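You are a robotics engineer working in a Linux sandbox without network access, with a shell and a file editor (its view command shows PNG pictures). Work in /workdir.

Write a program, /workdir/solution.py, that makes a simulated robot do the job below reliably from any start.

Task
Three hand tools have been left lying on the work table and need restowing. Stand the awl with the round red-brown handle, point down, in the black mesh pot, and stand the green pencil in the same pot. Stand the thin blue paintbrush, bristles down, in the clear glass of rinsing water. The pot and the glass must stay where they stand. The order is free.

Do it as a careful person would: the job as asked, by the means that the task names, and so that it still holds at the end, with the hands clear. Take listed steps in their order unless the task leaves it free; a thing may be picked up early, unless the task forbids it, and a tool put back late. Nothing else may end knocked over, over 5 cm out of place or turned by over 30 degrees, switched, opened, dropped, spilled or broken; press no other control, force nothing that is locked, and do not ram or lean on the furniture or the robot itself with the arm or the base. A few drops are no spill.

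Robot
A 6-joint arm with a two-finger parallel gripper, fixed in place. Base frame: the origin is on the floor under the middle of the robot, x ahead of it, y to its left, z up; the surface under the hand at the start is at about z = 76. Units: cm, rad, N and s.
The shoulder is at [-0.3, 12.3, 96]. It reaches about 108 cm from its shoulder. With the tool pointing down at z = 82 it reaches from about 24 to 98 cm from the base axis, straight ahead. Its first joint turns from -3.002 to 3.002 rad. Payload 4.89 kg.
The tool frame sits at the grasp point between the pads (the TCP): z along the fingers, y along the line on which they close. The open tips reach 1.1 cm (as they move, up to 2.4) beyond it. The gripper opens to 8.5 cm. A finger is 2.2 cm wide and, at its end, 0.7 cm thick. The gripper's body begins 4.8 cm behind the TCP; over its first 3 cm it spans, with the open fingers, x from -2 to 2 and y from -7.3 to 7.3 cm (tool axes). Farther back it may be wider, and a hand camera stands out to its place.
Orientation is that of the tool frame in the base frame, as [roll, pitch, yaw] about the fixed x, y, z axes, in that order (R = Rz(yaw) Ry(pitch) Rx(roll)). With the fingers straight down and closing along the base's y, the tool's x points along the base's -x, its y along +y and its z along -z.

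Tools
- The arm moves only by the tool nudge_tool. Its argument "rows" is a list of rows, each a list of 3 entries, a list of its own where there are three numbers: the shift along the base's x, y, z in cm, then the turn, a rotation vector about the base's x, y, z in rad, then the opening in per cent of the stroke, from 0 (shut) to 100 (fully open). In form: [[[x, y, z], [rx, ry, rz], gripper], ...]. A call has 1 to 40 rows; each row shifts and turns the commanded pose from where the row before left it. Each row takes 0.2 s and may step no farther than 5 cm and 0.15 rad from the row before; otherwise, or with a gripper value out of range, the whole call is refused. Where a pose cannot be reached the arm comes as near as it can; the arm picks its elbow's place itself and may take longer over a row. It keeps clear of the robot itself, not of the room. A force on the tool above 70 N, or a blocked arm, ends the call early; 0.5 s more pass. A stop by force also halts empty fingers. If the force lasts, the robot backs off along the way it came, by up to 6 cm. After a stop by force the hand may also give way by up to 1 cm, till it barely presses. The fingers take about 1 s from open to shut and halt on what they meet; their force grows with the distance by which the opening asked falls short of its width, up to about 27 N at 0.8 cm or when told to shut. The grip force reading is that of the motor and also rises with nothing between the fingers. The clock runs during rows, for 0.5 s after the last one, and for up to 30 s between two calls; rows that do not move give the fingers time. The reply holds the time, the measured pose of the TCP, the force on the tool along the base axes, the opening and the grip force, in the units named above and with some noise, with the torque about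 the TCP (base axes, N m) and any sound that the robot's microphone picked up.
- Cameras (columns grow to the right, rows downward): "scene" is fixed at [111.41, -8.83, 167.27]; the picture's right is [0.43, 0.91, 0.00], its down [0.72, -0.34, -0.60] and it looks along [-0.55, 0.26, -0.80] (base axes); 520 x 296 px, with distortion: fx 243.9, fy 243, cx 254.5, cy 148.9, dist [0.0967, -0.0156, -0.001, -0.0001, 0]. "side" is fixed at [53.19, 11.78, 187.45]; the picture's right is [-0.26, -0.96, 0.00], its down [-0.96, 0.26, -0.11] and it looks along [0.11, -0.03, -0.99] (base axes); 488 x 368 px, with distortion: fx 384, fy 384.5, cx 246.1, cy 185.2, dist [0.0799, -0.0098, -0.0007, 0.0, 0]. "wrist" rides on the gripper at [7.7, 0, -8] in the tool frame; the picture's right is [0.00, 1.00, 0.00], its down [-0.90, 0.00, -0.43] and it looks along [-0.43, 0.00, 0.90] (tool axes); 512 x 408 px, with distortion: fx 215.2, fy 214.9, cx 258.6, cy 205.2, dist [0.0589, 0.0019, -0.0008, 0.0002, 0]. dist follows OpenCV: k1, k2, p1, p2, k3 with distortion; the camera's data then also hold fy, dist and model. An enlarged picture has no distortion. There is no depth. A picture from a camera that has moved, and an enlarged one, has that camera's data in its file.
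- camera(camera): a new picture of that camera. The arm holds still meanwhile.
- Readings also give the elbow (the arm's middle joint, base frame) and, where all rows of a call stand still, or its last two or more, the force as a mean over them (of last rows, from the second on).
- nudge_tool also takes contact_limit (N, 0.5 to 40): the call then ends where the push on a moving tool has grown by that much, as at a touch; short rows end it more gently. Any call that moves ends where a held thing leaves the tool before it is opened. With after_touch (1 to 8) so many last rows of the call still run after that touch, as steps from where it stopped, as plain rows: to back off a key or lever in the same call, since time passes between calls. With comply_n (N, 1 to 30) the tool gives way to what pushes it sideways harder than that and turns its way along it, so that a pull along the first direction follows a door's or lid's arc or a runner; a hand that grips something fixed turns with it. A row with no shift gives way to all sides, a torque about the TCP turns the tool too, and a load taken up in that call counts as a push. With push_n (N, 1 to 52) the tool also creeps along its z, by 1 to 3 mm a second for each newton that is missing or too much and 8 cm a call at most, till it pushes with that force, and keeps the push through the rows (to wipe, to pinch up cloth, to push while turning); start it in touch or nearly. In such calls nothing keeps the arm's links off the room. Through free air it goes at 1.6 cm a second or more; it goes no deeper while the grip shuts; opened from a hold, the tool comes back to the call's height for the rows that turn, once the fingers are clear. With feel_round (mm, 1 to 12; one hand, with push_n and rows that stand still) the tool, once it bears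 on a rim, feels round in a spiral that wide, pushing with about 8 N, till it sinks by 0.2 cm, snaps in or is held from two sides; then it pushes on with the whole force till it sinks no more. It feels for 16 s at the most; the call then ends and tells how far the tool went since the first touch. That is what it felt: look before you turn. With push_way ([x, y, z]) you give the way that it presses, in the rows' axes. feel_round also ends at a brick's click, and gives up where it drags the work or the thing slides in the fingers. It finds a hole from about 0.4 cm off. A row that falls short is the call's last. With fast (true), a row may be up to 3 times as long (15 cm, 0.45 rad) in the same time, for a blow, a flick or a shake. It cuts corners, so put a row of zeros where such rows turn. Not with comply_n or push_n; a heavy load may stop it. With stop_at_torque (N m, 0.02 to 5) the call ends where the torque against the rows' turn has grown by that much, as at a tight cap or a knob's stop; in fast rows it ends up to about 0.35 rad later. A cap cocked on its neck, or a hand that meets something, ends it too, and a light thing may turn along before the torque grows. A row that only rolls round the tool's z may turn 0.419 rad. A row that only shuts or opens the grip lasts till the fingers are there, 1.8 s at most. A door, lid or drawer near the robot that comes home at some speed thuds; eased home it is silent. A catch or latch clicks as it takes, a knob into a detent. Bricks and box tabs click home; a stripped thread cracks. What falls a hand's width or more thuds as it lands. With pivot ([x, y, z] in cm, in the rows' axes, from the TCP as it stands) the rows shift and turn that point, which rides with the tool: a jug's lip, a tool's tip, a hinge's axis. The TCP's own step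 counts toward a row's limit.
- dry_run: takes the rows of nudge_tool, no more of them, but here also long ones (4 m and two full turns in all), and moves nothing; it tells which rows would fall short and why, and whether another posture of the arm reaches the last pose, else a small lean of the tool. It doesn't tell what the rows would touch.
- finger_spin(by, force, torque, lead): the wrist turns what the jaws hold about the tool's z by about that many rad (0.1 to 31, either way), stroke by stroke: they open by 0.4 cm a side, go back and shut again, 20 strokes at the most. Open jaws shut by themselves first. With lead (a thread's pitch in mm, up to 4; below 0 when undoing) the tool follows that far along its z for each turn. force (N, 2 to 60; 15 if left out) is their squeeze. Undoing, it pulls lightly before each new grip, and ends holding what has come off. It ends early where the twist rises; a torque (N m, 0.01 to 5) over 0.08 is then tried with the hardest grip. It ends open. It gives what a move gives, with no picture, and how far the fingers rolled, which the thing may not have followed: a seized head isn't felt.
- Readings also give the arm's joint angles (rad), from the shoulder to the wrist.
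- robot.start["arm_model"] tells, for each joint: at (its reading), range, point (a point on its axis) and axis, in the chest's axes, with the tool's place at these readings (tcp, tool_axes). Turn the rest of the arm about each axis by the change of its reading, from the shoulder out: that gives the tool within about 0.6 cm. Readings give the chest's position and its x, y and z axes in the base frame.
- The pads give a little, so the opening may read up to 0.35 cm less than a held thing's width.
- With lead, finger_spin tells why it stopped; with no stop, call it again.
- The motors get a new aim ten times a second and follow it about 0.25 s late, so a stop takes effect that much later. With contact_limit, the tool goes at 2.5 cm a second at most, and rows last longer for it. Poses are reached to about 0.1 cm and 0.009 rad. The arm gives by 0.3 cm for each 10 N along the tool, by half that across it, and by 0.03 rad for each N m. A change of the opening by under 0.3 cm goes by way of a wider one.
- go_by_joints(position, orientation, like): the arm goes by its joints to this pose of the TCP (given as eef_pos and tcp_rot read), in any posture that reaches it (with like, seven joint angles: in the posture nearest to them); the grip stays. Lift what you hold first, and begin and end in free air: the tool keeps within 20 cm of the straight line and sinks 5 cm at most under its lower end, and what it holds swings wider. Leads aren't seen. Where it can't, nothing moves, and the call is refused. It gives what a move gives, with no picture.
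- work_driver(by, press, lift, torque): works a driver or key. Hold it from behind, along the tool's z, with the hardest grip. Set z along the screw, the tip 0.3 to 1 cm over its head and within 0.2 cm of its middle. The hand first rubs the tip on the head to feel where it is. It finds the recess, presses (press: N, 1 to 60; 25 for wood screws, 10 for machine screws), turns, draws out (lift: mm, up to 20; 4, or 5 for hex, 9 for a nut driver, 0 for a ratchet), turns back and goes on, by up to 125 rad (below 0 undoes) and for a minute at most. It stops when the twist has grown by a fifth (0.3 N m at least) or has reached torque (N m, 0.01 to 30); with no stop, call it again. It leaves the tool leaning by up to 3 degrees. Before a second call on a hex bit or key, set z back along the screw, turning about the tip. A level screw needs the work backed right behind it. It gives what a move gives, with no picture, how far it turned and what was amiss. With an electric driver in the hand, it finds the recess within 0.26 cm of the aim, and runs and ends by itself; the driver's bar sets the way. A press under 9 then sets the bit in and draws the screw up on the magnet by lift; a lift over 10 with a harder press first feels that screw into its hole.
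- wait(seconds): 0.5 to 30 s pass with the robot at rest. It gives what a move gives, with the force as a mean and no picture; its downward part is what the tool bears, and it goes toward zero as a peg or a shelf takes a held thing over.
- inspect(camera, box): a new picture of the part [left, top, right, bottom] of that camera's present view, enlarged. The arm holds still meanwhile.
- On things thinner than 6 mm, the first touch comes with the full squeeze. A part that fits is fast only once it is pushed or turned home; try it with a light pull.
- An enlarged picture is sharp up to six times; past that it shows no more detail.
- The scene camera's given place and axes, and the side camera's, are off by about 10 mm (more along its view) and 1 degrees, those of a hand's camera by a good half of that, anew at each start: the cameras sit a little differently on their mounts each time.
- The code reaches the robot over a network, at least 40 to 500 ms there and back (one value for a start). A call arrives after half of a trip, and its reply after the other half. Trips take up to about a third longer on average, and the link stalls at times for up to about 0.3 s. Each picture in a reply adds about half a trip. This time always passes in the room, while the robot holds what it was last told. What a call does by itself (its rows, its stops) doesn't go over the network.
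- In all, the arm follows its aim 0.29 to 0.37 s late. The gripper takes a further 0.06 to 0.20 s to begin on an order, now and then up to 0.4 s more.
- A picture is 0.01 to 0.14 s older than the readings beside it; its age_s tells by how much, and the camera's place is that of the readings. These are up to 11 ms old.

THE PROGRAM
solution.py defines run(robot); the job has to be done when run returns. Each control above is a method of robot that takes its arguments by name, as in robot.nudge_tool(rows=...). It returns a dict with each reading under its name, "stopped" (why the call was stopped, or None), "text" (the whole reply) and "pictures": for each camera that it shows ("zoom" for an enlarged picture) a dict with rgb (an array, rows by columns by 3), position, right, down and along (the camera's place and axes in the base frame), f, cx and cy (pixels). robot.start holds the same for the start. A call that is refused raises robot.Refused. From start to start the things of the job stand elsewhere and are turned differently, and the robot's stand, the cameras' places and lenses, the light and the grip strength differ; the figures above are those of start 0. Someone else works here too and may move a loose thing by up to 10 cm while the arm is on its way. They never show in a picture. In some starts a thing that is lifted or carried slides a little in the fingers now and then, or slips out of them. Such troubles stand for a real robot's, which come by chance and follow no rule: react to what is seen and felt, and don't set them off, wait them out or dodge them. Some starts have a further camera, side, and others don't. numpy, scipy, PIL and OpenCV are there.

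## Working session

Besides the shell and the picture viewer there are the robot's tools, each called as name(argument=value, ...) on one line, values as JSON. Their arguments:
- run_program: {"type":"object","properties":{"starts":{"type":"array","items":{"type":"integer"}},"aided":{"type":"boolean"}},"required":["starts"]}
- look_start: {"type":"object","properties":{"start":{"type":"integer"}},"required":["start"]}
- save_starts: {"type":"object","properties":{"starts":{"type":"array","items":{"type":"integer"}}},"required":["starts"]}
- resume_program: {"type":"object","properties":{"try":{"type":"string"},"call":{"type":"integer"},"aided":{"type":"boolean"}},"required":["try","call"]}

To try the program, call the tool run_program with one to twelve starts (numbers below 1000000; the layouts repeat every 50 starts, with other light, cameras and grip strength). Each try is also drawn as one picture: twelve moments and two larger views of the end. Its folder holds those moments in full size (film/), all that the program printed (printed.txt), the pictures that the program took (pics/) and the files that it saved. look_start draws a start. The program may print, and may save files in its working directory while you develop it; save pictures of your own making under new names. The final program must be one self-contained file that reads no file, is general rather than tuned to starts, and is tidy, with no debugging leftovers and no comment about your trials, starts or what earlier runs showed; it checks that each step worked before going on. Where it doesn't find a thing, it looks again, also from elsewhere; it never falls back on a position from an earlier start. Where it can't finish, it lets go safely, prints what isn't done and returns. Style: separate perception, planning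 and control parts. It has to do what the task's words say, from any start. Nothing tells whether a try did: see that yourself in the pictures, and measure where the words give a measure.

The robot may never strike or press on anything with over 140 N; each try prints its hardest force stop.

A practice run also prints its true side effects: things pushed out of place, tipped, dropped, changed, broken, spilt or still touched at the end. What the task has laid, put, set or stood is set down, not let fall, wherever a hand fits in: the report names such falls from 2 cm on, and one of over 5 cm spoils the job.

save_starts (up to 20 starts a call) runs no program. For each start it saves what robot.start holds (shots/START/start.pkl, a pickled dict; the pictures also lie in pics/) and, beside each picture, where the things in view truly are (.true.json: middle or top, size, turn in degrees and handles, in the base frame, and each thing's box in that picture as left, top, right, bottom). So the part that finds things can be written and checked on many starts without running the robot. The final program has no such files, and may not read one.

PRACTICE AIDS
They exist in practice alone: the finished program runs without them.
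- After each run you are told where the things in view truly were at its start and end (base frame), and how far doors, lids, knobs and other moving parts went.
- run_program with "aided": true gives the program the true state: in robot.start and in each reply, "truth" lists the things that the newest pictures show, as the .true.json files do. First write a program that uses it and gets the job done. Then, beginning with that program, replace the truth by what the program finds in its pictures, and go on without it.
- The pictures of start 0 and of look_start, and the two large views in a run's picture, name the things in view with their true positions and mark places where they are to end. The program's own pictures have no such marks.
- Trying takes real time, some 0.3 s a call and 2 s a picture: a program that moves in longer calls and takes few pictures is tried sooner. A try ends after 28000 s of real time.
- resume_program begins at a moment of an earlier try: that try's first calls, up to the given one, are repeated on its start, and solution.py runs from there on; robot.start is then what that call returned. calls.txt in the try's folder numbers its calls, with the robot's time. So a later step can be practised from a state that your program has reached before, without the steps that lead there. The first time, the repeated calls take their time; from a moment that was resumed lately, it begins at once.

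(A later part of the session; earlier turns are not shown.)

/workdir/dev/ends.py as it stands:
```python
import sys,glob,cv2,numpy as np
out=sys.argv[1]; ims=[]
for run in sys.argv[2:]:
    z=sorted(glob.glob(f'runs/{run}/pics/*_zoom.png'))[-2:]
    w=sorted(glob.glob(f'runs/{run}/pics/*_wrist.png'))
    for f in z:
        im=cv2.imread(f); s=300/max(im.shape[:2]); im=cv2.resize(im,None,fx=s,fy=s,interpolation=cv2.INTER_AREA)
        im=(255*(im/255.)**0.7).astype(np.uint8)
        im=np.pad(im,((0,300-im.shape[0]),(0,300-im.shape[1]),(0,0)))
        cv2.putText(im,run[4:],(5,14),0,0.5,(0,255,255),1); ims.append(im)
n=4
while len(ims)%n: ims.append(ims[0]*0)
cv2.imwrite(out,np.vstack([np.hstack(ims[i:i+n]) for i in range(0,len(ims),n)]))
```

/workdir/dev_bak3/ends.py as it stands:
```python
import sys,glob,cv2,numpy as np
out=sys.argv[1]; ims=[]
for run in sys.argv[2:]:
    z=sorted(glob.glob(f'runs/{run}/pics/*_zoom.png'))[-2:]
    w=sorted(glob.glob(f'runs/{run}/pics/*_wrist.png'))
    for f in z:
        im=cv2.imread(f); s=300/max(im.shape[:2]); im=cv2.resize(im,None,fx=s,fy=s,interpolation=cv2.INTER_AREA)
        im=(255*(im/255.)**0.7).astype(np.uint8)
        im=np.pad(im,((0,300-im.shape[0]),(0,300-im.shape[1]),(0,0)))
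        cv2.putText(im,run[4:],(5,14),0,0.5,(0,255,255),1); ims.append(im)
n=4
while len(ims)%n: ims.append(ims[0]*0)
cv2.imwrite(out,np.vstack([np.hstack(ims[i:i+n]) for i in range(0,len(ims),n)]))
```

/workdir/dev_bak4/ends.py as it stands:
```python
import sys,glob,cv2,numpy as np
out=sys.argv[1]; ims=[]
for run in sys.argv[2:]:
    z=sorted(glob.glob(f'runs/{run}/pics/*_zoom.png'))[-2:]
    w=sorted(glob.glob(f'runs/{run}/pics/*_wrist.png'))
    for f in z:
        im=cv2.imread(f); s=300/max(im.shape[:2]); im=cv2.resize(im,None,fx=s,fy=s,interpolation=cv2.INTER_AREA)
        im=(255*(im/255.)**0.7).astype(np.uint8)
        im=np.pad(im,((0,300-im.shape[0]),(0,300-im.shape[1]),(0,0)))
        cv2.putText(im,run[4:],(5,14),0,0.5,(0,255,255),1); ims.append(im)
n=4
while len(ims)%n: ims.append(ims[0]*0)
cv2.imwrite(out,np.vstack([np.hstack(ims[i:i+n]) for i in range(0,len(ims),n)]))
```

```bash
cd /workdir; python dev/ends.py dev/m1.png 027_start{247,203,209,216,220,225,231,234,238,242}; cmp solution.py runs/027_start203/solution.py && echo same; ls runs/027_start203/pics | grep png | tr '\n' ' ' | sed 's/_wrist.png//g; s/_zoom.png/z/g'
```

```text
same
000_scene.png 000_side.png 000 003 007 010 014 017 021 024 028 032 036 037z 041 044 045z 051 058 071 074 079 086 100 104 107 108z 112 115 120 127 138 142 145 146z 152 159 165 171 182 185 188 189z 194 199 206 211 222 225 229 230z 233 236 241 247 258 261 264 265z 269 272 276 283 296 299 302 303z 306 309 314 320 327 332 342 346 349 350z 353 356 359 360z 364 367 370 371z 
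```

View /workdir/dev/m1.png

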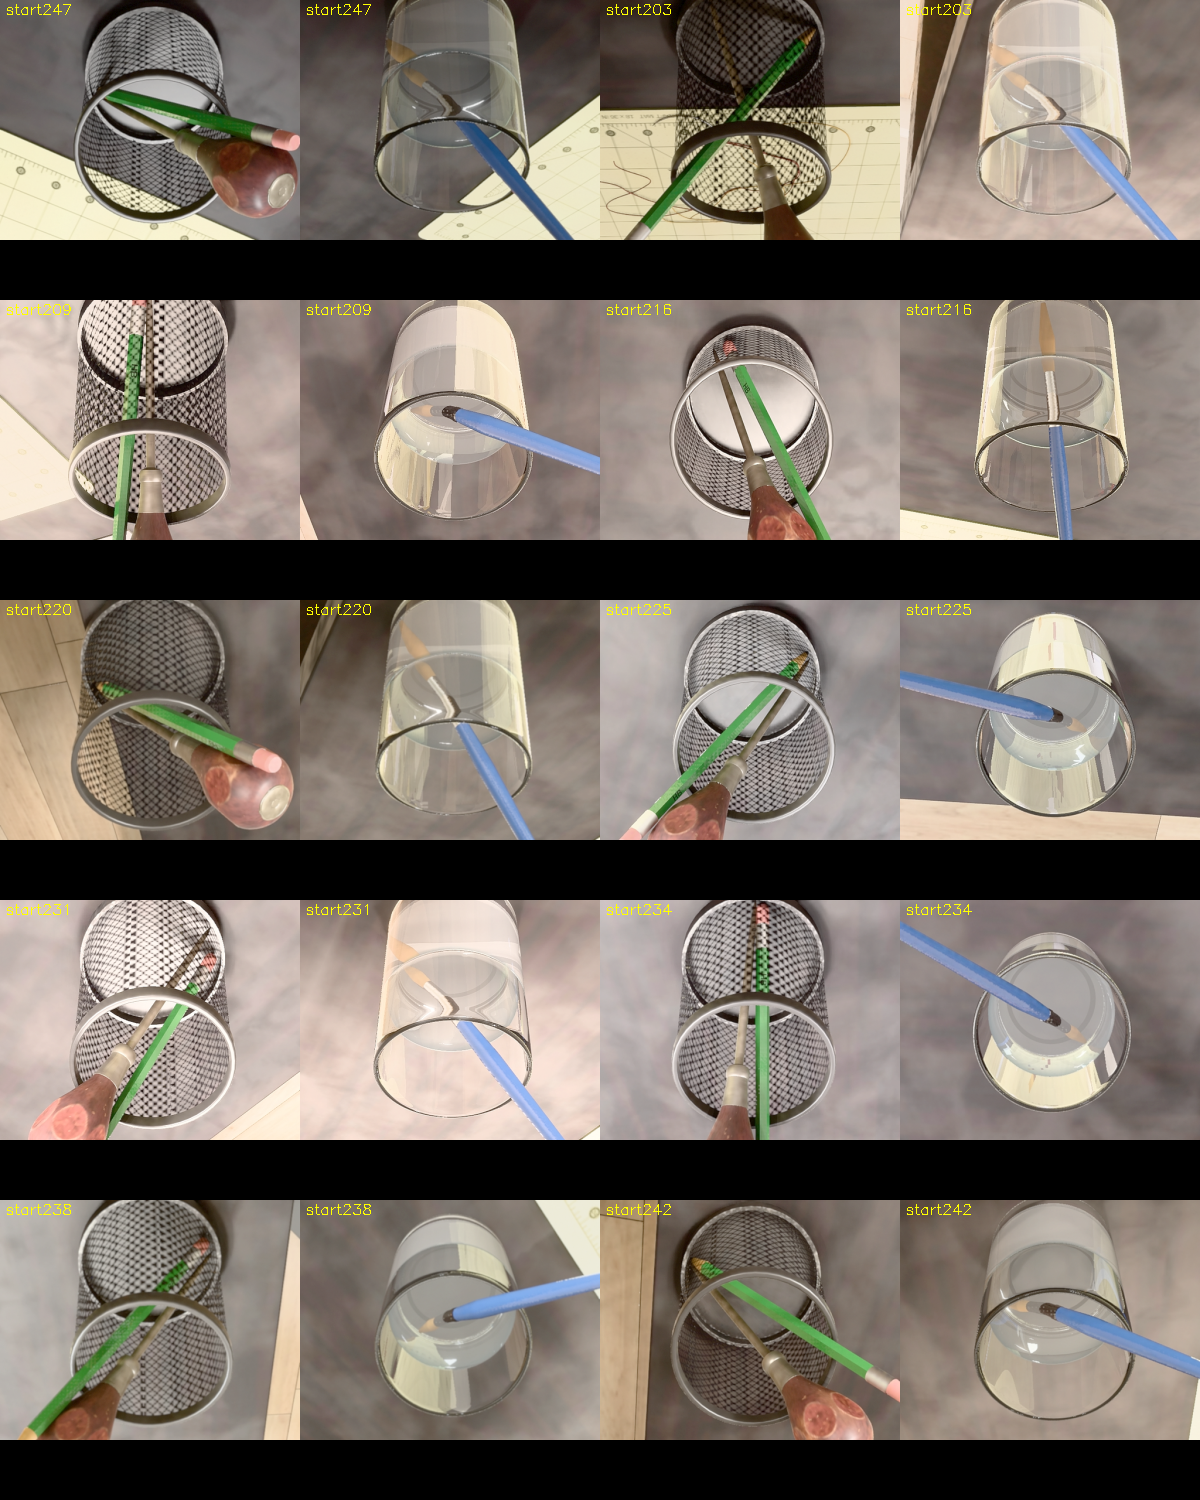

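View /workdir/runs/027_start203/film.png

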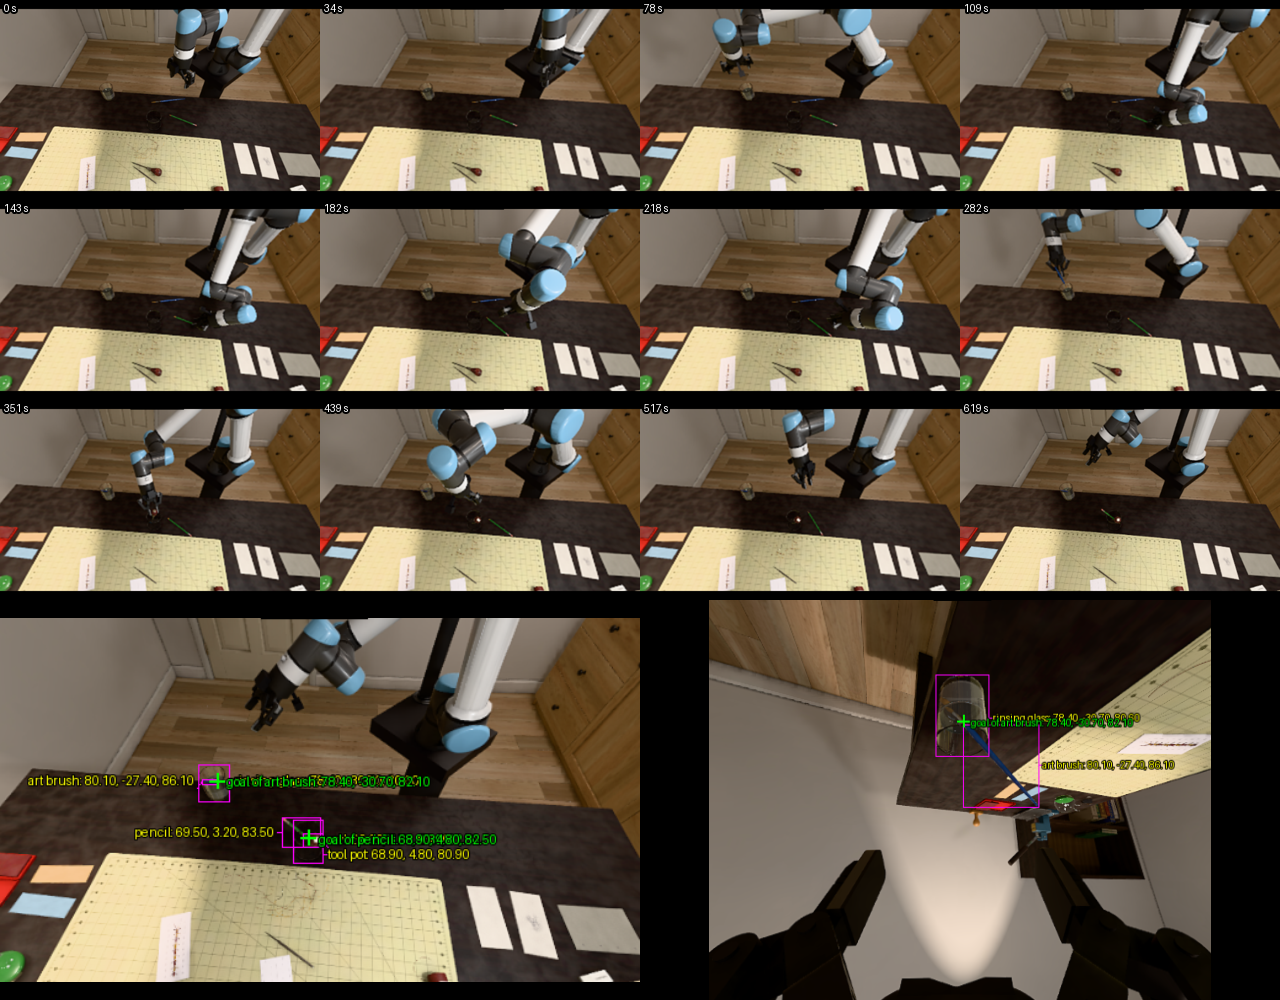

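```bash
cd /workdir && wc -l solution.py && python3 -m py_compile solution.py && echo compiled && grep -nE "truth|open\(|pickle|imwrite|imread|np\.save|np\.load|\.json" solution.py; echo "grep rc=$?"; grep -nE "^(import|from) " solution.py; grep -n "^def run" solution.py
```

```text
1700 solution.py
compiled
grep rc=1
6:from dataclasses import dataclass, field, replace
7:from itertools import combinations, product, takewhile
9:import cv2
10:import numpy as np
11:from scipy import ndimage
12:from scipy.optimize import least_squares
13:from scipy.spatial.transform import Rotation
1699:def run(robot):
```

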